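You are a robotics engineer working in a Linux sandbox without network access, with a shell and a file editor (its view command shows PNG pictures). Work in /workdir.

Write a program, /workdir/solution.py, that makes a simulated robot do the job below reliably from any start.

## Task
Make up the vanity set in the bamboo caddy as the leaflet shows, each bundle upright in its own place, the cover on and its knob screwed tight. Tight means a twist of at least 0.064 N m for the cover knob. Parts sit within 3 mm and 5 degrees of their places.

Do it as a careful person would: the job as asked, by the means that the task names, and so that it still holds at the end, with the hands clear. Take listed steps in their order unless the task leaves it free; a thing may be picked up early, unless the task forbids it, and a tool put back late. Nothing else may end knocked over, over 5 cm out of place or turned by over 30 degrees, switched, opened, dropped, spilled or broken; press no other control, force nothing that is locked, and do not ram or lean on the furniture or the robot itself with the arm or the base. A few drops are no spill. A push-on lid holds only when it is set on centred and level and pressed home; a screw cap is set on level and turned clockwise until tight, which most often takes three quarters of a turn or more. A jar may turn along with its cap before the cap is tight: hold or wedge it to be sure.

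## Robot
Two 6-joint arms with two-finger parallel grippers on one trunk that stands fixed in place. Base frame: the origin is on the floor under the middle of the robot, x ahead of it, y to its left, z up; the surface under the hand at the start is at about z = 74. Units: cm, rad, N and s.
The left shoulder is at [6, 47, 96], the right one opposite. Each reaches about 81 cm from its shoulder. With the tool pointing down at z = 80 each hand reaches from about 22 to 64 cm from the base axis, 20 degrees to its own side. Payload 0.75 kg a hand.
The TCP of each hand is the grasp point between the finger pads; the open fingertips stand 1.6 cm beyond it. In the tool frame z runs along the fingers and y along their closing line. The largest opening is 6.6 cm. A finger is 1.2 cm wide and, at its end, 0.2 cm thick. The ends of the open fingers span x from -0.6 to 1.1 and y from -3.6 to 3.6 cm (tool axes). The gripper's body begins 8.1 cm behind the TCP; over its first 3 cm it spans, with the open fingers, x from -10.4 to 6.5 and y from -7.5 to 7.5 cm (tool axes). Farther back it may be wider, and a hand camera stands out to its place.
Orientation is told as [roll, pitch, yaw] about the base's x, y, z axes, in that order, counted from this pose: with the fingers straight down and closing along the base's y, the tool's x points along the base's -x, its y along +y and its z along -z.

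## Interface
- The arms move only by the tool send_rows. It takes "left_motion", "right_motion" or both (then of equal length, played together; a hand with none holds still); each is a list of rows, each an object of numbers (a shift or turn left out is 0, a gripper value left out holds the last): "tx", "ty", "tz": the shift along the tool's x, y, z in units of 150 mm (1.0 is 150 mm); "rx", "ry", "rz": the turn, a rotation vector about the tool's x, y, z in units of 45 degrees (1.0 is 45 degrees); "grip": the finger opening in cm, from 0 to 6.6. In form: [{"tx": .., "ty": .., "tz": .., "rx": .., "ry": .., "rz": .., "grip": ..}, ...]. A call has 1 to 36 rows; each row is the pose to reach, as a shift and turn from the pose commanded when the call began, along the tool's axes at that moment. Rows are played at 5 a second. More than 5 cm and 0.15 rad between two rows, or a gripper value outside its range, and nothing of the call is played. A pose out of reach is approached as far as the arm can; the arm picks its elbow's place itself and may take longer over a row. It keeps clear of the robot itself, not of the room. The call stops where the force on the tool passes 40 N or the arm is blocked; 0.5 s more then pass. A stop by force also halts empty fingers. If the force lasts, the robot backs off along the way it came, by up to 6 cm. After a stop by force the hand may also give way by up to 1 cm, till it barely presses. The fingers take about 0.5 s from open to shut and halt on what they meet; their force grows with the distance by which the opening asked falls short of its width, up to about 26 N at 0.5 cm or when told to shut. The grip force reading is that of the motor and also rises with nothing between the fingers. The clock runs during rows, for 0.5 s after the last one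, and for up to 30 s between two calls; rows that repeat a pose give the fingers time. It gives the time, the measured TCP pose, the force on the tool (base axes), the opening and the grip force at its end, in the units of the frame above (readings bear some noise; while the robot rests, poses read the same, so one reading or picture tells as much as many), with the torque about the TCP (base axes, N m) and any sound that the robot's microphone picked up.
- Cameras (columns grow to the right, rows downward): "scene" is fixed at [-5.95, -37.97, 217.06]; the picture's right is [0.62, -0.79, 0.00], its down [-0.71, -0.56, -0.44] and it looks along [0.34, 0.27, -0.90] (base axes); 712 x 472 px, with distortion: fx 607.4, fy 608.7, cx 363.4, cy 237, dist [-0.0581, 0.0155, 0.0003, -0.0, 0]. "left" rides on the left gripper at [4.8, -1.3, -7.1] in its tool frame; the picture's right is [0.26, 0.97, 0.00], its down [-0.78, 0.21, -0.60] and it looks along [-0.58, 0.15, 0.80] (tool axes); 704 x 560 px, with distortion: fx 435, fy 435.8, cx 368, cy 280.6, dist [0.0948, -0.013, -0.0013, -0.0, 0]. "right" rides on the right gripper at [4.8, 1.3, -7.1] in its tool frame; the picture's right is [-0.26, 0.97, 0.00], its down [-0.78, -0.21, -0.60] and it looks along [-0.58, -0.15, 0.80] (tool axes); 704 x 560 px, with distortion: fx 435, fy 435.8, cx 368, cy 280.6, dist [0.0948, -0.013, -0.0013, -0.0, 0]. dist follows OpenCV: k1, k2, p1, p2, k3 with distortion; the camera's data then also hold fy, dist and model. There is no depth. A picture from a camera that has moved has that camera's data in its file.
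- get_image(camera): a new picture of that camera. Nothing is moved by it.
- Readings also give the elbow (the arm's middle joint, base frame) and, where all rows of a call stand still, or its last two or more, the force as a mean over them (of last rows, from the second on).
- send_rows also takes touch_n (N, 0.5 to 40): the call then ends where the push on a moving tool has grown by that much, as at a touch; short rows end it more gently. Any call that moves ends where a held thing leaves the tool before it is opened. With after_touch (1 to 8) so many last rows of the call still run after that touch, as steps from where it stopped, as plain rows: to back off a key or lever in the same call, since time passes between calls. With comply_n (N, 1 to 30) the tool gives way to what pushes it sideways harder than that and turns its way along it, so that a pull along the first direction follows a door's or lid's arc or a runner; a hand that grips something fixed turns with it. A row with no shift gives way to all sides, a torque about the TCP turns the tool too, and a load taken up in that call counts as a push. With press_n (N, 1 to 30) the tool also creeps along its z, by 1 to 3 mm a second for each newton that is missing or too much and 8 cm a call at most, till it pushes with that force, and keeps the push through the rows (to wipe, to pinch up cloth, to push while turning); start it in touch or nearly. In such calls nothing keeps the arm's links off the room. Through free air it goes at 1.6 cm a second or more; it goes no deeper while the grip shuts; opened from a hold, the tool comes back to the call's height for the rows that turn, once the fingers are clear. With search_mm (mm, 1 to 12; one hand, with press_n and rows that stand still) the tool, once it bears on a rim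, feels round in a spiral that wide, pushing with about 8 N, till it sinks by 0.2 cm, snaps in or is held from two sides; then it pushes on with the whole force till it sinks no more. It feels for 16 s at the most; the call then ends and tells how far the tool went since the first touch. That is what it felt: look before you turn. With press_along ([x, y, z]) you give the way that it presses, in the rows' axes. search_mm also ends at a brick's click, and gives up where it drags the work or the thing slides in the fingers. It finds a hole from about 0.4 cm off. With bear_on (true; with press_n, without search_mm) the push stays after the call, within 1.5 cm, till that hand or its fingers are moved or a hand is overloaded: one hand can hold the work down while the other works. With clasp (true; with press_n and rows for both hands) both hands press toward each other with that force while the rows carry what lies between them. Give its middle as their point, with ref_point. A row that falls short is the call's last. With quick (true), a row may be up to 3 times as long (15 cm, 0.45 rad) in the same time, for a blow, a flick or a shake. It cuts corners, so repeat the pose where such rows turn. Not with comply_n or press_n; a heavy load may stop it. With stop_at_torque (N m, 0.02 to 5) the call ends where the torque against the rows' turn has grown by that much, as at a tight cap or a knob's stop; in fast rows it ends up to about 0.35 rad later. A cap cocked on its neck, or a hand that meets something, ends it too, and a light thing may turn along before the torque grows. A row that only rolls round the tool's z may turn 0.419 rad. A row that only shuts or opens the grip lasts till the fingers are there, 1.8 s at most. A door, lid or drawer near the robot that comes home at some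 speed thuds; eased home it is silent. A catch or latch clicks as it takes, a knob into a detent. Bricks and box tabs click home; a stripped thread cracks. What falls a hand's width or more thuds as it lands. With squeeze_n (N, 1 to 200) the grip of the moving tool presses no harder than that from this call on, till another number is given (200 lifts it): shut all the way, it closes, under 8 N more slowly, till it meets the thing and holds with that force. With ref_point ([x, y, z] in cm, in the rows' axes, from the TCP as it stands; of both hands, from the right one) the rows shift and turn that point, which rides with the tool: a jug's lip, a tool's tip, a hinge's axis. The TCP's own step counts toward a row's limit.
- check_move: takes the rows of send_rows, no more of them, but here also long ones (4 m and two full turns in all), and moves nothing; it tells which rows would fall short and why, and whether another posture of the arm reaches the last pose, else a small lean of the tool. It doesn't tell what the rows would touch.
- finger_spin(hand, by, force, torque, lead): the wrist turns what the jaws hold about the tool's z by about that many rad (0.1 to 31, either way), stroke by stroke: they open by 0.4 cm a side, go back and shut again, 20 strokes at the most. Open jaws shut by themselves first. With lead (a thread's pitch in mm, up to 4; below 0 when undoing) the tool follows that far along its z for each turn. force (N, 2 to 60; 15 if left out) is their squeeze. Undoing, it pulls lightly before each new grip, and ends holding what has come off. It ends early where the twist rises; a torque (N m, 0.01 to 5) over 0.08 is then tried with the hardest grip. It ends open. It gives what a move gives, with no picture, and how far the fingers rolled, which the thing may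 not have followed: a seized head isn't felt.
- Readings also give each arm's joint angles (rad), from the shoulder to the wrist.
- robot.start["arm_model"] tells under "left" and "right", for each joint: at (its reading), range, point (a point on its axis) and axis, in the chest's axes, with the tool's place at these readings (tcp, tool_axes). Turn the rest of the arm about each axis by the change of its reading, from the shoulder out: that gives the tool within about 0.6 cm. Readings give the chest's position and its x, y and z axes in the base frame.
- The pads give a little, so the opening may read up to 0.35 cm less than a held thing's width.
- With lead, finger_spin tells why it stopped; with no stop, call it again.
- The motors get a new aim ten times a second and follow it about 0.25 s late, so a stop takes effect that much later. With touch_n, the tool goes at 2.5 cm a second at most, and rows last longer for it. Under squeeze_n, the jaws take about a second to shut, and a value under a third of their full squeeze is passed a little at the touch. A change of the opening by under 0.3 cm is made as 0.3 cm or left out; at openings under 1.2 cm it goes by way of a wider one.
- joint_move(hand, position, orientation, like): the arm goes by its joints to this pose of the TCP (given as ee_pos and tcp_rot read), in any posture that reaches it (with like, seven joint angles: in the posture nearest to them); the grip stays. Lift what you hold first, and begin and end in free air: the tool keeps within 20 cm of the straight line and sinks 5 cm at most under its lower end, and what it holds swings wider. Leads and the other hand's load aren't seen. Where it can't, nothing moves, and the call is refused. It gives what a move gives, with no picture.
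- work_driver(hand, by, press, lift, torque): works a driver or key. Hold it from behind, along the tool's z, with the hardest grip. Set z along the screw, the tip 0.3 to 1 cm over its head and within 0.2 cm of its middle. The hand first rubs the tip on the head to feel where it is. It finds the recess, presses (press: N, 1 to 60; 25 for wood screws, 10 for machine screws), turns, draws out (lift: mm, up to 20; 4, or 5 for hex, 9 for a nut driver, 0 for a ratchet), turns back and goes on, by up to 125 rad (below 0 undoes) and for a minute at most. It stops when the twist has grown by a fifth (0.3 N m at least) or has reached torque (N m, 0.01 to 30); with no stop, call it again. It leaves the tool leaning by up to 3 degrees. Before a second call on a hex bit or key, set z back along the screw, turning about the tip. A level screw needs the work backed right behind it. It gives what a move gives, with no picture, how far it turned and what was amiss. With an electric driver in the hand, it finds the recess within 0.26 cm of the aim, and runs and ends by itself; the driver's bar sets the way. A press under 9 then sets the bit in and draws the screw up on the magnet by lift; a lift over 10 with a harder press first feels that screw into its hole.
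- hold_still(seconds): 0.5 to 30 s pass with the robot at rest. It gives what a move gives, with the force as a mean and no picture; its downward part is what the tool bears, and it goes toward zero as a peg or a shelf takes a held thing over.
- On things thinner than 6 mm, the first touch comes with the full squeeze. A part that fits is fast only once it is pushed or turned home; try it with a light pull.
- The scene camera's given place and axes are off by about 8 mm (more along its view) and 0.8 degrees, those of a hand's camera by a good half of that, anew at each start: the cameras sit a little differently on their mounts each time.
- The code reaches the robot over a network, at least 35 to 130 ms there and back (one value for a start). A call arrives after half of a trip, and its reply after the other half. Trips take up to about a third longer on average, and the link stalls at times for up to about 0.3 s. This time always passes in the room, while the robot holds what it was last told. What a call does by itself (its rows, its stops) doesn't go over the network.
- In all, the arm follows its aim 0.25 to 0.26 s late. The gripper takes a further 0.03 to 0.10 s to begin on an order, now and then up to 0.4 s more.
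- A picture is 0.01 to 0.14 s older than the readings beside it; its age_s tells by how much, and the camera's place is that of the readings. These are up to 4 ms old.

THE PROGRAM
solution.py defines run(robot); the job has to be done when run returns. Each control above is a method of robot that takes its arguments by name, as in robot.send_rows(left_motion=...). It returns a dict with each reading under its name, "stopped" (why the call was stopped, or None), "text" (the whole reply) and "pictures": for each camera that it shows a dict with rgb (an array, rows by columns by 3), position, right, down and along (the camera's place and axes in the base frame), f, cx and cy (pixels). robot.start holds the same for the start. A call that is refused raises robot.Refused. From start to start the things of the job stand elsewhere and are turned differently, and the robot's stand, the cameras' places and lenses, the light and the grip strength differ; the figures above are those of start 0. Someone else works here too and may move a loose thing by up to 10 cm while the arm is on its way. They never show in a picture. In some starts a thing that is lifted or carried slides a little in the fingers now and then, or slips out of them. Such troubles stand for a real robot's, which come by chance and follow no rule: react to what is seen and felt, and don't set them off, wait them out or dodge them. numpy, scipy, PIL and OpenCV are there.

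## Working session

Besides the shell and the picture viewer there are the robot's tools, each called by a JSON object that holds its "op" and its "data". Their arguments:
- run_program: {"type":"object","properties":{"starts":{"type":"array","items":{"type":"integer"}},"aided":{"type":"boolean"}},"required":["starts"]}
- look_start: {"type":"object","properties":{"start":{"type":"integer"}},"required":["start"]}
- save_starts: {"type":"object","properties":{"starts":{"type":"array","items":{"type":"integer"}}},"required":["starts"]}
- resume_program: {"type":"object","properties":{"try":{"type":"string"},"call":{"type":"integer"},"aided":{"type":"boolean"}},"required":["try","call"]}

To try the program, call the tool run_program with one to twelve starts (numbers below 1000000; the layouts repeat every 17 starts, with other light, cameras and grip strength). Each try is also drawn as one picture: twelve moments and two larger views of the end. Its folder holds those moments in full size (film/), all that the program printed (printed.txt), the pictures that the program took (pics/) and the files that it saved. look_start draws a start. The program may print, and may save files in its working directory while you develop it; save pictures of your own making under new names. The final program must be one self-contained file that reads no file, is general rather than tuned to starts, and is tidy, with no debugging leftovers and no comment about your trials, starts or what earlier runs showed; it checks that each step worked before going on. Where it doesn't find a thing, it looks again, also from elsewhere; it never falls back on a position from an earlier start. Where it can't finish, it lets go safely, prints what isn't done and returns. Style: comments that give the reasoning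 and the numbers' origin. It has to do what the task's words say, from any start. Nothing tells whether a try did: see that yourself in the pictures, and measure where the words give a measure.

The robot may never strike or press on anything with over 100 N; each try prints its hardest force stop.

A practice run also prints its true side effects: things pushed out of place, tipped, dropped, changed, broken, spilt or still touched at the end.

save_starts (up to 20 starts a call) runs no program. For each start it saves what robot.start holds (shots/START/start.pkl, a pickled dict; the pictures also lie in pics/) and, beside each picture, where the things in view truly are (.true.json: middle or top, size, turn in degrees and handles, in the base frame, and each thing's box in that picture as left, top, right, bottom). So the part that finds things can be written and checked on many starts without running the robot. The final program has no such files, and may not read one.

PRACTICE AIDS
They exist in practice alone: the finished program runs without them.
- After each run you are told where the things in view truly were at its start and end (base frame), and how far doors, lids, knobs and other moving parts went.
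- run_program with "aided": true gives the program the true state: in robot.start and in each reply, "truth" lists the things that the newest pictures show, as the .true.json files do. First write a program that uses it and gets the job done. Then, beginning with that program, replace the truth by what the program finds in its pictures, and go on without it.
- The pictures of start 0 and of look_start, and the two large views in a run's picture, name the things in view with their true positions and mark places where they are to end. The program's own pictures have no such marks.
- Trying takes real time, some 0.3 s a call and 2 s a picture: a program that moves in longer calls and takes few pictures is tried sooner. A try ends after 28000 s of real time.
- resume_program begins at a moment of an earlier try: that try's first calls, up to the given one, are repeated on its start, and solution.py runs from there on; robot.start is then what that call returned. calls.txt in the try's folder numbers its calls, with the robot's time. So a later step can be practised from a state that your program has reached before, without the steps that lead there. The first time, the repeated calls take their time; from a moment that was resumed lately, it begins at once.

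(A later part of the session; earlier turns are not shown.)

```bash
cd /workdir; cat src/40* src/45* src/50*
```

```text
# ---------------------------------------------------------------------------
# An arm: where its hand truly is, and how to get it somewhere.
# ---------------------------------------------------------------------------

# Each joint's axis and its place on the link before, as arm_model tells them.
LINKS = ((Z, (0, 0, 0)), (Y, (0, 0, 0)), (Y, (5.955, 0, 30)),
         (Z, (0, 0, 30)), (Y, (0, 0, 0)), (Z, (0, 0, 19.97)))
HAND_LENGTH = 19.97
# The joints' ranges, less the errors of their readings. The elbow stays 0.3 rad
# short of straight and the wrist 0.3 rad from its singular pose.
LOWEST = np.array([-2.8, -1.6, 0.5, -2.8, 0.3, -2.9])
HIGHEST = np.array([2.8, 1.19, 2.9, 2.8, 2.12, 2.9])
FINGERS_DOWN = np.diag([-1.0, 1.0, -1.0])
OPEN = 6.6
# The fingers' inner faces fall back from their tips, so they bear on their last centimetres.
PAD = np.array([0.35, 0.0, 0.8])


def chain(q):
    """The frames behind the six joints, from the shoulder; the last is the tool."""
    frames = [np.eye(4)]
    for joint, (axis, place) in enumerate(LINKS):
        frames.append(frames[-1] @ hinge(axis, q[..., joint], place))
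    return np.stack(frames[1:], -3)


def angles_for(tool):
    """The joint angles, elbow up, for a tool pose in the shoulder's frame."""
    x, y, z = np.moveaxis(tool[..., :3, 3] - HAND_LENGTH * tool[..., :3, 2], -1, 0)
    upper, crook = np.hypot(5.955, 30), np.arctan2(5.955, 30)
    bend = np.arccos(np.clip((x * x + y * y + z * z - upper ** 2 - 30 ** 2) / (60 * upper), -1, 1))
    waist = np.arctan2(y, x)
    shoulder = np.arctan2(np.hypot(x, y), z) - np.arctan2(30 * np.sin(bend), upper + 30 * np.cos(bend)) - crook
    rest = hinge(Y, -shoulder - bend - crook) @ hinge(Z, -waist) @ tool
    return np.stack([waist, shoulder, bend + crook, np.arctan2(rest[..., 1, 2], rest[..., 0, 2]),
                     np.arccos(np.clip(rest[..., 2, 2], -1, 1)),
                     np.arctan2(rest[..., 2, 1], -rest[..., 2, 0])], -1)


def joint_twists(frames):
    """The twist, in the frame around the arm, that a radian of each joint gives."""
    return np.stack([adjoint(frames[..., joint, :, :])[..., 3 + axis]
                     for joint, (axis, _) in enumerate(LINKS)], -1)


def within_range(q):
    return ((q > LOWEST) & (q < HIGHEST)).all(-1)


class Calibration:
    """Takes joint readings to true poses in the caddy's frame.

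    The readings are off by the arm's stand, by an offset in each joint and by
    the seats of fingers and camera. These 24 errors are fitted to every sight
    of the board and of the fingers; then about 0.3 mm are left.
    """

    PRIOR = spread_of([2, 2, 0.8], [0.012, 0.012, 0.025],       # stand, as the scene camera tells it
                      [0.04, 0.015, 0.015, 0.08, 0.04, 0.05],    # joints
                      [0.08] * 3, [0.004] * 3,                   # fingers
                      [0.45] * 3, [0.007] * 3)                   # camera
    JOINT_NOISE = 0.0006  # rad; the readings come in steps of 0.0015

    def __init__(self, shoulder, mount):
        self.told_shoulder, self.told_mount = shoulder, mount
        self.errors, self.spread = np.zeros(24), self.PRIOR
        self.board_sights, self.finger_sights = [], []
        self.apply()

    def apply(self):
        stand, self.offsets, tip, seat = self.errors.reshape(4, 6)
        self.shoulder = nudge(np.eye(4), stand) @ self.told_shoulder
        self.tip, self.mount = nudge(np.eye(4), tip), nudge(self.told_mount, seat)

    def frames(self, q):
        return self.shoulder @ chain(q + self.offsets)

    def tool(self, q):
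        return self.frames(q)[..., -1, :, :] @ self.tip

    def angles(self, tool):
        return angles_for(inverse(self.shoulder) @ tool @ inverse(self.tip)) - self.offsets

    def slopes(self, q):
        """The camera's pose, and its twist in the caddy's frame for a unit of each error."""
        frames = self.frames(q)
        tool = frames[..., -1, :, :] @ self.tip
        camera = tool @ self.mount
        stand = np.broadcast_to(np.eye(6), q.shape[:-1] + (6, 6))
        return camera, np.concatenate([stand, joint_twists(frames), adjoint(tool), adjoint(camera)], -1)

    def noise(self, slopes):
        joints = slopes[..., 6:12] * self.JOINT_NOISE
        return joints @ np.swapaxes(joints, -1, -2)

    def camera(self, q):
        """The camera's pose, and the covariance of its twist in the caddy's frame."""
        camera, slopes = self.slopes(q)
        return camera, slopes @ self.spread @ slopes.T + 2 * self.noise(slopes)

    def solve(self):
        """Gauss-Newton over all sights; each is a seen pose with its information and pull."""
        for _ in range(3):
            information = np.linalg.inv(self.PRIOR)
            pull = -information @ self.errors
            for seen, known, drawn in self.finger_sights:
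                slopes = np.hstack([np.zeros((6, 18)), -adjoint(self.mount)])
                information += slopes.T @ known @ slopes
                pull += slopes.T @ (drawn - known @ twist_between(seen, inverse(self.mount)))
            if self.board_sights:
                q, seen, known, drawn = map(np.array, zip(*self.board_sights))
                camera, slopes = self.slopes(q)
                miss = twist_between(seen, inverse(camera))[..., None]
                # Sights from other postures count less, so what the model lacks stays local.
                distance = length((q - q[-1])[:, :5])[:, None, None]
                blend = np.linalg.inv(np.eye(6) + known @ self.noise(slopes) * (1 + 4 * distance))
                back = -np.swapaxes(slopes, 1, 2) @ blend
                information -= (back @ known @ slopes).sum(0)
                pull += (back @ (drawn[..., None] - known @ miss)).sum(0)[:, 0]
            self.spread = np.linalg.inv(information)
            self.errors = self.errors + self.spread @ pull
            self.apply()


def tool_slopes(q, point=(0, 0, 0)):
    """How a point of the tool shifts and turns, in the shoulder's axes, for a radian of each joint."""
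    frames = chain(q)
    return adjoint(pose(-carry(frames[-1], point))) @ joint_twists(frames)


class Friction:
    """Learns, by a Kalman filter, how far each joint stays behind its command.

    A joint rests anywhere in a band around the command and is dragged by the
    band's edge. The state holds each band's half width, its middle, its sag
    for each cm of the hand's lever, and a twist by which the whole aim is off.
    """

    # The same move, made again and again, scatters by this much at the tool (cm, rad) and in each joint.
    TOOL_SCATTER, JOINT_SCATTER = spread_of([0.07] * 3, [0.0025] * 3), spread_of([0.0017] * 6)

    def __init__(self):
        self.state = 1e-3 * np.r_[4, 13, 6.5, 1.5, 1.3, 4, np.zeros(6), 0, 0.2, 0.07, 0, 0.3, 0, np.zeros(6)]
        self.spread = spread_of([0.001] * 6, [0.004] * 6, [0.0001] * 6, [0.15] * 3, [0.005] * 3)

    @staticmethod
    def slopes(q, direction):
        lever = -tool_slopes(q, (0, 0, -HAND_LENGTH / 2))[2]
        return np.hstack([-np.eye(6) * direction, np.eye(6), np.diag(lever), np.linalg.inv(tool_slopes(q))])

    def lag(self, q, direction):
        return self.slopes(q, direction) @ self.state

    def learn(self, q, direction, lag, travel):
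        self.spread[6:12, 6:12] += 0.0005 ** 2 * (0.1 + 4 * travel) * np.eye(6)
        moved = direction != 0
        slopes = self.slopes(q, direction)[moved]
        miss = lag[moved] - slopes @ self.state
        doubt = (slopes @ self.spread @ slopes.T + self.JOINT_SCATTER[moved][:, moved]
                 + slopes[:, 18:] @ self.TOOL_SCATTER @ slopes[:, 18:].T)
        doubt *= max(1, miss @ np.linalg.solve(doubt, miss) / 20)  # a touch, not friction
        gain = np.linalg.solve(doubt, slopes @ self.spread).T
        self.state = self.state + gain @ miss
        self.spread = self.spread - gain @ slopes @ self.spread


class Trouble(Exception):
    """A step did not go as planned; the job goes on from what is then seen."""


def strides(path):
    """How far the tool goes between postures; a row may be 5 cm or 0.15 rad, so a radian counts 36 cm."""
    tools = chain(path)[:, -1]
    moves = twist_between(tools[:-1], tools[1:])
    return np.maximum(length(moves[:, :3]), 36 * length(moves[:, 3:]))


class Arm:
    """Moves one arm by joint paths, with the joints' friction made up for."""

    # N m for a radian between command and reading, from pushing on the mat.
    STIFFNESS = np.array([43.0, 265.0, 227.0, 10.0, 37.0, 10.0])

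    def __init__(self, robot, side):
        self.robot, self.side = robot, side
        self.sign = 1 if side == "right" else -1
        self.shoulder = pose((6, -47 * self.sign, 96))
        self.park = np.array([0.22 * self.sign, -0.43, 2.1, 0, 1.48, 0.22 * self.sign])
        self.friction, self.model, self.load = Friction(), None, None
        self.read(robot.start)
        self.command = self.q.copy()

    def read(self, reply):
        # The third of the seven readings is a blank; the left arm counts its rolls the other way.
        self.q = np.delete(reply[self.side + "_joint angles"], 2) * [self.sign, 1, 1, self.sign, 1, self.sign]
        self.gap, self.reply = reply[self.side + "_finger_gap"], reply

    @property
    def tool(self):
        return self.model.tool(self.q)

    def send(self, commands, grip=None, **options):
        """Play joint commands as rows, each told from the pose commanded before the call."""
        commands = np.vstack([self.command, commands])
        commands = np.vstack([np.linspace(a, b, int(way / 4.5) + 2)[1:]
                              for a, b, way in zip(commands, commands[1:], strides(commands))])
        for part in np.array_split(commands, -(-len(commands) // 36)):
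            steps = twist_between(chain(self.command)[-1], chain(part)[:, -1]) / np.repeat([15, np.pi / 4], 3)
            rows = [dict(zip(("tx", "ty", "tz", "rx", "ry", "rz"), map(float, step))) for step in steps]
            if grip is not None:
                rows = [dict(row, grip=float(grip)) for row in rows]
            self.read(self.robot.send_rows(**{self.side + "_motion": rows}, **options))
            self.command = part[-1]
            if self.reply["stopped"]:
                self.command = self.q.copy()  # as the robot does it after a stop
                raise Trouble(f"the {self.side} arm was stopped: {self.reply['stopped']}")

    def follow(self, path, step=3.5, grip=None, free=True, **options):
        """Go along a dense joint path, step cm a row at most, easing in and out."""
        path = np.vstack([self.q, path])
        way = np.r_[0, np.cumsum(strides(path) + 1e-9)]
        count = int(np.ceil(way[-1] / step)) + (3 if way[-1] > 0.7 else 1)
        speeds = np.minimum(1, np.minimum(np.arange(1, count + 1), np.arange(count, 0, -1)) ** 1.5 / 5)
        marks = way[-1] * np.cumsum(speeds) / speeds.sum()
        rows = np.array([np.interp(marks, way, joint) for joint in path.T]).T
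        dragged, command, direction, commands = self.q, self.command, np.zeros(6), []
        for row in rows:
            # A joint keeps its command until it has to move by more than the readings' error.
            moving = np.abs(row - dragged) > np.where(direction * (row - dragged) > 0, 0, 0.001)
            direction = np.where(moving, np.sign(row - dragged), direction)
            dragged = np.where(moving, row, dragged)
            command = np.where(moving, row - self.friction.lag(row, direction), command)
            commands.append(command)
        self.send(commands + [command] * (1 + (way[-1] > 3)), grip, **options)
        if free and direction.any():
            self.friction.learn(self.q, direction, self.q - command, length(self.q - path[0]))

    def straight(self, target, start=None):
        """The joint path on which the tool goes straight to a pose."""
        start = self.tool if start is None else start
        twist = twist_between(start, target)
        count = int(length(twist[:3]) / 0.5 + length(twist[3:]) / 0.05) + 2
        return self.model.angles(between(start, target, np.linspace(0, 1, count)))

    def line(self, target, step=1.5, **options):
        path = self.straight(target)
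        if not ((path > LOWEST - 0.12) & (path < HIGHEST + 0.03)).all():
            raise Trouble(f"the {self.side} arm does not reach")
        self.follow(path, step, **options)

    def aim(self, target, point=PAD, within=0.1, tries=5):
        """Bring a point of the tool over its place in the target pose, to within so many cm.

        Each move lands about 0.7 mm off at random, so it is made again until one is good.
        """
        for _ in range(tries):
            miss = carry(self.tool, point) - carry(target, point)
            if length(miss[:2]) < within and abs(miss[2]) < 0.17 and length(twist_between(self.tool, target)[3:]) < 0.02:
                return
            self.line(target, 1.0)

    def press(self, force, shifts=((0, 0, 0),), point=PAD):
        """Push with a force (N) from where the tool is, by the joints' springs, through some shifts."""
        slopes = (adjoint(pose(-carry(self.tool, point))) @ joint_twists(self.model.frames(self.q)))[:3]
        spring = np.array(force) @ slopes / 100 / self.STIFFNESS
        path = self.model.angles(shifted(self.tool, np.array(shifts, float)))
        self.send(np.vstack([path, path[-1]]) + spring - self.friction.lag(self.q, np.tanh(spring / 0.002)))

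    def relax(self):
        """Take the spring out of the joints."""
        self.send([self.q - self.friction.lag(self.q, 0)])

    def grip(self, gap, squeeze=200):
        self.send([self.command] * 3, gap, squeeze_n=squeeze)
        for _ in range(4):
            before = self.gap
            if abs(before - gap) < 0.1:
                break
            self.send([self.command] * 2)
            if abs(self.gap - before) < 0.02:
                break

    def mount(self):
        """The camera's pose on the tool, as the robot tells it."""
        start = self.robot.start
        axes = Rotation.from_euler("xyz", start[self.side + "_tcp_rot"]).as_matrix() @ FINGERS_DOWN
        return inverse(pose(start[self.side + "_ee_pos"], axes)) @ Picture(start["pictures"][self.side]).told_pose


# ---------------------------------------------------------------------------
# Keeping clear: the arm as balls, all else as boxes and cylinders.
# ---------------------------------------------------------------------------

class Blocks:
    """Obstacles, each a (pose, half sizes, round) triple."""

    def __init__(self, blocks):
        self.blocks = [(inverse(place).astype(np.float32), np.array(half, np.float32), is_round,
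                        place[2, 3] + np.abs(place[2, :3]) @ half) for place, half, is_round in blocks]

    def distance(self, points, radii=0.0):
        """The gap (cm) from each ball to the nearest block or the table; 4 at most."""
        points = np.asarray(points, np.float32)
        radii = np.broadcast_to(radii, points.shape[:-1])
        low = points[..., 2] - radii
        gap = np.minimum(low - TABLE_TOP, 4.0)
        for back, half, is_round, top in self.blocks:
            near = low < top + 4
            out = np.abs(carry(back, points[near]))
            if is_round:
                out[:, 0], out[:, 1] = length(out[:, :2]), -9
            out -= half
            gap[near] = np.minimum(gap[near], length(np.maximum(out, 0)) + np.minimum(out.max(1), 0) - radii[near])
        return gap


def block(xs, ys, zs):
    low, high = np.array([xs, ys, zs], float).T
    return pose((low + high) / 2), np.abs(high - low) / 2, False


MAT_BLOCK = block((-28, 28), (-14, 16), (-2, 0))
ANYWHERE = block((-50, 50), (-25, 30), (-2, 7.5))  # where a part may stand that is not found
FIXED_BLOCKS = ([MAT_BLOCK]
                + [block((-8.1, 8.1), (a * 2.2, a * 2.9), (0, CADDY_RIM)) for a in SIDES]
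                + [block((a * 7.4, a * 8.1), (-2.9, 2.9), (0, CADDY_RIM)) for a in SIDES]
                + [block((a * 6.7, a * 8.8), (-3.6, 3.6), (0, 0.95)) for a in SIDES]
                + [block((-8, 8), (-2.8, 2.8), (0, CADDY_FLOOR))]
                + [block((x - 1.1, x + 1.1), (y - 2.8, y + 2.8), (0, HOLDER_RIM)) for x, y in HOLDERS])


@lru_cache(maxsize=None)
def finger_points(gap):
    """Points on the fingers, closer together than a divider is thick plus twice the margin."""
    points = []
    for side in SIDES:
        tip, back = finger_corners(side, gap, 7.2).reshape(2, 4, 3)
        points += [ring for share in np.linspace(0, 1, 11) ** 1.3 for corners in [tip + share * (back - tip)]
                   for ring in (corners, (corners + corners[[1, 3, 0, 2]]) / 2)]
    return np.vstack(points)


def hand_balls(gap, sign):
    """Rows of (x, y, z, radius) in the tool's frame: carriages, rail, bracket, camera, motor."""
    return np.array([(x, a * (gap / 2 + 2.6), -6.6, 1.7) for a in SIDES for x in (-1.3, 0.4)]
                    + [(x, y, -10.3, 2.4) for y in (-4.8, -1.6, 1.6, 4.8) for x in (-1.3, 1.0)]
                    + [(-5, 0, -11.2, 2.6), (-8, 0, -10.6, 2.8), (5.0, 1.3 * sign, -8.0, 1.8),
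                       (0, 0, -14.5, 3.6), (0, 0, -19.5, 3.8)])


def arm_balls(arm, q, gap):
    """Centres and radii of the balls of an arm, without its fingers, at one or many postures."""
    frames = arm.model.frames(q)
    hand = hand_balls(gap, arm.sign)
    forearm = [(0, 0, z) for z in np.linspace(0, 25, 6)]
    upper = [(0, 0, z) for z in np.linspace(0, 30, 6)]
    centres = [carry(frames[..., 5, :, :], hand[:, :3]), carry(frames[..., 2, :, :], forearm),
               carry(frames[..., 1, :, :], upper)]
    return np.concatenate(centres, -2), np.r_[hand[:, 3], [4.0] * 6, [5.0] * 6]
```

```bash
cd /workdir; cat src/55* src/60* src/70* src/80*
```

```text
# ---------------------------------------------------------------------------
# What the robot knows of the table, and how it looks at it.
# ---------------------------------------------------------------------------

class Thing:
    """A loose part: its pose (None while it is not found) and how sure that is."""

    def __init__(self, name, kind, shape, half, is_round):
        self.name, self.kind, self.shape = name, kind, shape
        self.half, self.is_round = np.array(half), is_round
        self.place, self.spread = None, None
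        self.holder, self.held = None, None
        self.grasps = grasps_of(self)

    def now(self):
        return self.holder.tool @ self.held if self.holder else self.place

    def block(self):
        return self.now(), self.half, self.is_round

    def skin(self):
        """Points on the outline of its block, at most about a cm apart."""
        if self.is_round:
            ring = np.array([(np.cos(a), np.sin(a)) for a in np.arange(12) * np.pi / 6])
        else:
            xs, ys = (np.linspace(-1, 1, int(2 * h) + 2) for h in self.half[:2])
            ring = np.array([(x, y) for x in xs for y in ys if max(abs(x), abs(y)) == 1])
        return np.array([(x, y, z) for x, y in ring for z in np.linspace(-1, 1, 4)]) * self.half


class View:
    """A picture, the camera's pose, and the covariance of that pose's twist in the caddy's frame."""

    def __init__(self, picture, camera, spread, hands):
        self.picture, self.camera, self.spread, self.hands = picture, camera, spread, hands


class Cell:
    """The two arms, the board and the parts."""

    def __init__(self, robot):
        self.robot, self.rng = robot, np.random.default_rng(0)
        self.arms = [Arm(robot, "left"), Arm(robot, "right")]
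        divider = Shape([box((-0.17, 0.17), (-2.14, 2.14), (-3.3, 3.3), "walnut")])
        self.dividers = [Thing(name, "divider", divider, (0.2, 2.15, 3.3), False)
                         for name in ("first divider", "second divider")]
        self.bundles = [
            Thing("pink swabs", "bundle", swab_shape("pink", "pink sticks", "pink tips"), (1.85, 1.85, 3.75), True),
            Thing("pad stack", "bundle", pad_shape(), (1.85, 1.85, 3.45), True),
            Thing("black swabs", "bundle", swab_shape("black", "sticks", "black"), (1.85, 1.85, 3.75), True)]
        self.cover = Thing("cover", "cover", cover_shape(), (8.1, 2.9, 2.9), False)
        self.knob = Thing("knob", "knob", knob_shape(), (1.4, 1.4, 1.3), True)
        self.things = self.dividers + self.bundles + [self.cover, self.knob]
        self.leaflet = None

    def other(self, arm):
        return self.arms[arm is self.arms[0]]

    def scenery(self, but=None):
        """[(shape, pose)] of all that is known, but for the board or one thing."""
        return ([(shape, np.eye(4)) for shape in (TABLE, BOARD) if shape is not but]
                + [(LEAFLET, self.leaflet)] * (self.leaflet is not None)
                + [(t.shape, t.now()) for t in self.things if t is not but and t.now() is not None])

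    def look(self, arm):
        """Take a picture with a hand camera; the board in it refines the arm's calibration."""
        picture = Picture(self.robot.get_image(camera=arm.side)["pictures"][arm.side])
        camera, spread = arm.model.camera(arm.q)
        hands = [(hand_shape(a.gap), a.tool) for a in self.arms]
        fit = Fit(picture, camera, BOARD, np.eye(4), self.scenery(BOARD) + hands, spread, self.rng)
        if fit.count > 40 and fit.support > 0.45:
            arm.model.board_sights.append((arm.q, *fit.sight()))
            arm.model.solve()
            camera = inverse(nudge(fit.seen, fit.twist))
            spread = np.linalg.inv(fit.information + fit.stiffness)
            hands[self.arms.index(arm)] = hand_shape(arm.gap), camera @ inverse(arm.model.mount)
        view = View(picture, camera, spread, hands)
        view.board, view.arm, view.gaps = fit, arm, [a.gap for a in self.arms]
        return view

    def seat_camera(self, view):
        """Find the fingers' outlines, which tell where the camera sits on the hand."""
        arm = view.arm
        model = arm.model
        tool = view.camera @ inverse(model.mount)
        spread = adjoint(model.mount) @ model.spread[18:, 18:] @ adjoint(model.mount).T
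        fit = Fit(view.picture, view.camera, finger_shape(arm.gap), tool, self.scenery(),
                  2 * spread + spread_of([0.01] * 3, [0.001] * 3), self.rng)
        if fit.count > 40 and fit.support > 0.5:
            model.finger_sights.append(fit.sight())
            model.solve()
        return fit

    def fit(self, thing, view, spread):
        """Fit a thing in one view and, if it is there, move it to where it is. Tells whether it is."""
        own = thing.holder is not None and thing.holder is view.arm
        place = view.camera @ inverse(view.arm.model.mount) @ thing.held if own else thing.now()
        back = adjoint(inverse(place))
        blur = back @ view.spread @ back.T * (not own)
        others = self.scenery(thing) + view.hands
        information, pull, twist, found = np.zeros((6, 6)), np.zeros(6), np.zeros(6), False
        if thing is self.cover:
            stud = StudFit(view.picture, view.camera, place, others, spread + blur)
            information, pull, found = stud.information, stud.pull, stud.support > 0.3
        doubt = np.linalg.inv(np.linalg.inv(spread + blur) + information)
        twist = doubt @ pull
        fit = Fit(view.picture, view.camera, thing.shape, nudge(place, twist), others, doubt, self.rng)
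        if fit.count > 15 and fit.support > 0.3:
            # The cover's edges lie in bands 3 mm wide, and it is chance which side of them shows.
            trust = 0.02 if thing is self.cover else 1.0
            information = information + trust * fit.information
            pull = pull + trust * (fit.pull + fit.information @ twist)
            found = found or thing is not self.cover
        blend = np.linalg.inv(np.eye(6) + information @ blur)
        thing.spread = np.linalg.inv(np.linalg.inv(spread) + blend @ information)
        twist = thing.spread @ blend @ pull
        if thing.holder:
            thing.held = nudge(thing.held, twist)
        else:
            thing.place = nudge(thing.place, twist)
        fit.seen_it, fit.moved = found, twist
        return fit

    # -- keeping clear ------------------------------------------------------

    def blocks(self, *but):
        blocks = FIXED_BLOCKS + [t.block() for t in self.things if t not in but and t.place is not None and not t.holder]
        if any(t.now() is None for t in self.things):
            blocks.append(ANYWHERE)
        if self.leaflet is not None:
            blocks.append((self.leaflet @ pose((0, 0, -3)), LEAFLET_HALF + (0.5, 1, 3.3), False))
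        return Blocks(blocks)

    def room(self, arm, path, blocks, gap=None, alone=False):
        """For each posture, the least gap (cm) of the fingers, and that of the arm's bulk."""
        gap = arm.gap if gap is None else gap
        centres, radii = arm_balls(arm, path, gap)
        fingers = blocks.distance(carry(arm.model.tool(path), finger_points(round(gap, 1)))).min(-1)
        bulk = blocks.distance(centres, radii).min(-1)
        if alone:
            return fingers, bulk
        other = self.other(arm)
        others, other_radii = arm_balls(other, other.q, OPEN)
        apart = (length(centres[..., None, :] - others) - radii[:, None] - other_radii).min((-1, -2))
        # The fingers stand 6 cm out from the balls, on either hand.
        return fingers, np.minimum(bulk, apart - 9)

    def route(self, arm, start, end, load=None, held=None):
        """A clear joint path between two postures: the lowest of a few arches."""
        blocks = self.blocks(load)
        for height in (0, 0.05, 0.1, 0.16, 0.24, 0.35, 0.5):
            for arch in ((0, -1, 0, 0, 0, 0), (0, -1.6, 1.1, 0, 0.5, 0))[:1 + (height > 0)]:
                corners = [start, start + height * np.array(arch), end + height * np.array(arch), end]
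                path = np.vstack([np.linspace(a, b, int(np.abs(b - a) @ [40, 40, 30, 15, 15, 8]) + 2)
                                  for a, b in zip(corners, corners[1:])])
                fingers, bulk = self.room(arm, path, blocks)
                room = np.minimum(fingers, bulk)
                if load:
                    room = np.minimum(room, blocks.distance(carry(arm.model.tool(path) @ held, load.skin())).min(-1))
                # The arm trails and cuts corners by up to 2 cm; its ends are as clear as they are.
                places = arm.model.tool(path)[:, :3, 3]
                wanted = np.minimum(2.2, np.minimum(*[room[i] - 0.3 + 0.3 * length(places - places[i]) for i in (0, -1)]))
                if (room > wanted).all():
                    return path
        return None

    def travel(self, arm, q, grip=None):
        load = arm.load
        path = self.route(arm, arm.q, q, load, load and load.held)
        if path is None:
            raise Trouble(f"no clear way for the {arm.side} arm")
        arm.follow(path, 2.8 if load else 3.6, grip)


# ---------------------------------------------------------------------------
# Looking around.
# ---------------------------------------------------------------------------

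def overview(cell, camera):
    """A view of the scene camera; the board in the picture tells where that camera is."""
    picture = Picture(cell.robot.get_image(camera="scene")["pictures"]["scene"])
    fit = Fit(picture, camera, BOARD, np.eye(4), cell.scenery(BOARD), spread_of([0.5, 0.5, 1], [0.012] * 3), cell.rng)
    view = View(picture, inverse(nudge(fit.seen, fit.twist)), np.linalg.inv(fit.information + fit.stiffness), [])
    view.board, view.arm = fit, None
    return view


def look_at(cell, arm, target, distance, unlike=(), grip=None):
    """Look at a point from about a distance, in a posture unlike some others."""
    count, mount = 1500, arm.model.mount
    leans = Rotation.from_rotvec(np.c_[cell.rng.uniform(-1.1, 1.1, (count, 2)), np.zeros(count)]).as_matrix()
    axes = leans @ hinge(Z, cell.rng.uniform(-np.pi, np.pi, count))[:, :3, :3] @ FINGERS_DOWN
    # The fingers hide the picture's lower third, so the target is put above its middle.
    sight = axes @ mount[:3, :3] @ unit((0, -0.25, 1))
    far = distance * cell.rng.uniform(1, 1.3, (count, 1))
    q = arm.model.angles(pose(target - far * sight - axes @ mount[:3, 3], axes))
    good = within_range(q) & (np.abs(q[:, 3]) < 1.6) & (np.abs(q[:, 5]) < 2.4) & (q[:, 2] > 0.75) & (sight[:, 2] < -0.55)
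    q, far = q[good], far[good, 0]
    merit = -0.15 * length(q - arm.q) - far / distance
    merit += np.min([length((q - other) * (1, 1, 1, 0.7, 1, 0.4)) for other in unlike] + [np.ones(len(q))], 0)
    blocks = cell.blocks()
    for choice in q[np.argsort(-merit)[:60]]:
        if min(cell.room(arm, choice, blocks)) > 3.5 and cell.route(arm, arm.q, choice) is not None:
            cell.travel(arm, choice, grip)
            return cell.look(arm)
    return None


def survey(cell):
    """Find the board and the leaflet, and calibrate each arm while it looks over its half of the table."""
    for arm in cell.arms:
        arm.follow(np.linspace(arm.q, arm.park, 40))
    picture = Picture(cell.robot.get_image(camera="scene")["pictures"]["scene"])
    base = inverse(find_board(picture, cell.rng))
    for arm in cell.arms:
        arm.model = Calibration(base @ arm.shoulder, arm.mount())
    views = [overview(cell, base @ picture.told_pose)]
    cell.leaflet = find_leaflet(views[0].picture, views[0].camera, cell.rng)
    for arm in cell.arms:
        postures = []
        for x, y, distance, gap in ((0, 2, 36, OPEN), (14, 4, 34, OPEN), (24, -8, 30, 4.0), (4, -10, 28, OPEN),
                                    (22, 14, 30, 3.0), (2, 12, 28, OPEN), (0, 0, 24, OPEN)):
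            view = look_at(cell, arm, np.array([arm.sign * x, y, 2]), distance, postures, gap)
            if view:
                view.fingers = cell.seat_camera(view)
                postures.append(arm.q)
                views.append(view)
        cell.travel(arm, arm.park)
    return views


# ---------------------------------------------------------------------------
# Choosing an arm and a grasp that serve both where a part is and where it goes.
# ---------------------------------------------------------------------------

Grasp = namedtuple("Grasp", "tool width opening cost")  # tool: its pose in the part's frame
Move = namedtuple("Move", "cost arm relabel grasp goal")


def grasps_of(thing):
    """Grasps near the part's +z end. The fingers close along its y; the hand may lean about that line."""
    top = thing.half[2]
    if thing.kind == "divider":
        holds = [((0, 0, top - depth), 4.3, 5.8, cost) for depth, cost in ((1.8, 0), (1.2, 0.4))]
    elif thing.kind == "bundle":
        holds = [((0, 0, top - depth), 3.7, 5.6, cost) for depth, cost in ((2.0, 0), (1.2, 0.5))]
    elif thing.kind == "knob":
        holds = [((0, 0, 0.4), 2.75, 4.6, 0)]
    else:
        holds = [((0, 0, top - 2.0), 5.8, OPEN, 0), ((0, 0, top - 1.2), 5.8, OPEN, 0.5)]
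    return [Grasp(hinge(Y, lean, point) @ pose(axes=FINGERS_DOWN) @ hinge(Z, roll) @ pose(-PAD), width, opening, cost)
            for point, width, opening, cost in holds
            for lean in np.radians([0, 10, 20, 30, 38, 45, 52, 60]) for roll in (0, np.pi)]


def spins_of(thing):
    """The turns about its own axis that leave a part as it is."""
    return hinge(Z, np.arange(0, 2 * np.pi, np.pi / 12 if thing.is_round else np.pi))


def relabels_of(thing):
    """All turns that leave a part as it is; bundles and dividers are alike at both ends."""
    spins = spins_of(thing)
    return np.vstack([spins, hinge(Y, np.pi) @ spins]) if thing.kind in ("bundle", "divider") else spins


def ramp(value, free, costly):
    """0 up to free, 1 at costly, and growing by the square."""
    return np.maximum((value - free) / (costly - free), 0) ** 2


def strain(arm, tools, rise):
    """What speaks against tool poses and those rise cm above them; infinite out of reach."""
    # Fingers that close on a slant would topple a part.
    cost = np.where(np.abs(tools[..., 2, 1]) < 0.2, 0.0, np.inf)
    cost += ramp(np.arccos(np.clip(-tools[..., 2, 2], -1, 1)), 0, 0.8)
    cost += ramp((tools @ arm.model.mount)[..., 2, 2], -0.5, 0.1)  # the camera should see the board
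    for q in (arm.model.angles(tools), arm.model.angles(raised(tools, rise))):
        cost += np.where(within_range(q), 0.5, np.inf) * (
            1e-9 + ramp(q[..., 2], 1.0, 0.55) + ramp(q[..., 4], 0.6, 0.33)
            + ramp(np.abs(q[..., 3]), 1.2, 2.0) + ramp(np.abs(q[..., 5]), 2.2, 2.9))
    return cost


def crowding(cell, arm, tool, grasp, blocks, rise):
    """What speaks against the hand's way in and out; infinite where it would touch."""
    ways = ((grasp.opening, [tool @ pose((0, 0, -back)) for back in (0, 1.5, 3, 5)]),
            (grasp.width, [raised(tool, height) for height in (0, rise / 2, rise)]))
    rooms = [cell.room(arm, arm.model.angles(np.array(tools)), blocks, gap, alone=True) for gap, tools in ways]
    fingers, bulk = np.min([np.min(room, 1) for room in rooms], 0)
    return np.inf if fingers < 0.15 or bulk < 0.7 else ramp(fingers, 0.9, 0.3) + ramp(bulk, 2.5, 1.0)


def rise_at(thing, place):
    """How far a part goes straight up or down there: in the caddy it must clear what stands in it."""
    if not in_caddy(place):
        return 3.0
    return {"divider": 4.8, "bundle": 8.5, "cover": 6.3, "knob": 2.5}[thing.kind]


def in_caddy(place):
    return abs(place[0, 3]) < 8 and abs(place[1, 3]) < 3


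def best_move(cell, thing, start, goal, below=np.inf, careful=True):
    """The cheapest way to take a part from one pose to another in one grasp, or None."""
    grasps, relabels, spins = thing.grasps, relabels_of(thing), spins_of(thing)
    tools = np.array([grasp.tool for grasp in grasps])
    ends = [(places[:, None] @ tools, rise_at(thing, places[0])) for places in (start @ relabels, goal @ spins)]
    options = []
    for arm in cell.arms:
        taking, leaving = (strain(arm, *end) for end in ends)
        options += [(grasp.cost + taking[:, k].min() + leaving[:, k].min(), k, arm, taking[:, k], leaving[:, k])
                    for k, grasp in enumerate(grasps)]
    best, blocks = None, cell.blocks(thing) if careful else None
    for least, k, arm, *costs in sorted(options, key=lambda option: option[0]):
        if least >= below:
            break
        total, choice = grasps[k].cost, []
        for (poses, rise), cost in zip(ends, costs):
            found = (np.inf, 0)
            for i in np.argsort(cost):
                if total + cost[i] >= below or cost[i] >= found[0]:
                    break
                extra = crowding(cell, arm, poses[i, k], grasps[k], blocks, rise) if careful else 0
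                found = min(found, (cost[i] + extra, i))
            total += found[0]
            choice.append(found[1])
        if total < below:
            below, best = total, Move(total, arm, relabels[choice[0]], grasps[k], goal @ spins[choice[1]])
    return best


# ---------------------------------------------------------------------------
# Taking a part, carrying it and setting it down.
# ---------------------------------------------------------------------------

SQUEEZE = {"divider": 14, "bundle": 10, "cover": 16, "knob": 10}  # N


def held_spread(thing, slack):
    """The doubt about a held part: it can slide over the pads and swing about the line between them."""
    axes = adjoint(inverse(thing.held) @ pose(PAD))
    return axes @ spread_of(0.2 * slack, 0.06, 0.2 * slack, 0.03, 0.08 * slack, 0.03) @ axes.T


def take(cell, thing, move):
    arm, grasp = move.arm, move.grasp
    thing.place = thing.place @ move.relabel
    cell.travel(arm, arm.model.angles(thing.place @ grasp.tool @ pose((0, 0, -7.5))), grasp.opening)
    for back, slide in ((4.5, 0.5), (0, 0.12)):
        fit = cell.fit(thing, cell.look(arm), resting_spread(thing.place, slide))
        if not fit.seen_it:
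            raise Trouble(f"the {thing.name} is not where it was")
        arm.line(thing.place @ grasp.tool @ pose((0, 0, -back)), 1.2)
    arm.aim(thing.place @ grasp.tool, within=0.15)
    thing.held = inverse(arm.tool) @ thing.place
    arm.grip(0, SQUEEZE[thing.kind])
    if abs(arm.gap - grasp.width) > 0.5:
        raise Trouble(f"the fingers missed the {thing.name}")
    thing.holder, arm.load = arm, thing
    arm.line(raised(arm.tool, rise_at(thing, thing.place)), 1.0)
    cell.fit(thing, cell.look(arm), held_spread(thing, 1))


def bring(cell, thing, goal, height):
    """Carry the held part to a height over its goal, and see there how it sits in the hand."""
    arm = thing.holder
    cell.travel(arm, arm.model.angles(raised(goal, height) @ inverse(thing.held)))
    cell.fit(thing, cell.look(arm), held_spread(thing, 1))


def steer(thing, place, step=1.0, **options):
    thing.holder.line(place @ inverse(thing.held), step, **options)


def line_up(thing, place, within):
    """Bring the held part's foot over its place."""
    thing.holder.aim(place @ inverse(thing.held), carry(thing.held, (0, 0, -thing.half[2])), within)


def let_go(cell, thing, opening):
    arm = thing.holder
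    thing.place, thing.holder, arm.load = thing.now(), None, None
    arm.grip(opening)
    arm.line(arm.tool @ pose((0, 0, -5)), 1.0)


def insert_divider(cell, thing, goal):
    arm = thing.holder
    over = CADDY_RIM - CADDY_FLOOR
    bring(cell, thing, goal, over + 1.5)
    # The low corner is the one towards the robot.
    corner = np.array([goal[0, 3], -2.15, CADDY_RIM - 0.45])

    def leaning(angle, shift):
        return hinge(X, angle, corner + shift) @ pose(-corner) @ raised(goal, over - 0.45)

    line_up(thing, leaning(0.2, (0, 0.25, 0.9)), 0.12)
    cell.fit(thing, cell.look(arm), held_spread(thing, 0.4))
    line_up(thing, leaning(0.2, (0, 0.25, 0.9)), 0.1)
    steer(thing, leaning(0.2, (0, 0.25, 0)), 0.5, free=False)
    steer(thing, leaning(0.2, (0, -0.25, 0)), 0.5, free=False)
    cell.fit(thing, cell.look(arm), held_spread(thing, 0.4))
    steer(thing, leaning(0, (0, -0.25, 0)), 1.0, free=False)
    cell.fit(thing, cell.look(arm), held_spread(thing, 0.4))
    steer(thing, raised(goal, over - 1.2), 0.4, free=False)
    cell.fit(thing, cell.look(arm), held_spread(thing, 0.4))
    steer(thing, raised(goal, -0.1), 0.6, free=False)
    cell.fit(thing, cell.look(arm), held_spread(thing, 0.4))


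def insert_bundle(cell, thing, goal):
    arm = thing.holder
    bring(cell, thing, goal, 8.0)
    line_up(thing, raised(goal, 7.2), 0.15)
    steer(thing, raised(goal, 4.2))
    cell.fit(thing, cell.look(arm), held_spread(thing, 0.4))
    line_up(thing, raised(goal, 4.0), 0.12)
    steer(thing, raised(goal, 0.5), 0.8)
    cell.fit(thing, cell.look(arm), held_spread(thing, 0.4))
    line_up(thing, raised(goal, 0.35), 0.08)
    steer(thing, raised(goal, -0.1), 0.5, free=False)
    cell.fit(thing, cell.look(arm), held_spread(thing, 0.4))


def seat_cover(cell, thing, goal):
    arm = thing.holder
    bring(cell, thing, goal, 6.3)
    line_up(thing, raised(goal, 5.6), 0.15)
    steer(thing, raised(goal, 1.7), 0.8)
    cell.fit(thing, cell.look(arm), held_spread(thing, 0.4))
    line_up(thing, raised(goal, 1.4), 0.1)
    steer(thing, raised(goal, 0.0), 0.4, free=False)
    for sway in (0.0, 0.4, 0.7, 1.0):
        off = goal[:3, 3] - thing.now()[:3, 3]
        shifts = [(off[0] + sway * np.sin(a), off[1] + 0.4 * sway * np.sin(2 * a), 0) for a in np.linspace(0, 2 * np.pi, 13)]
        arm.press((0, 0, -5), shifts if sway else shifts[:2])
        if thing.now()[2, 3] < goal[2, 3] + 0.15:
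            break
    cell.fit(thing, cell.look(arm), held_spread(thing, 0.4))
    arm.relax()
```

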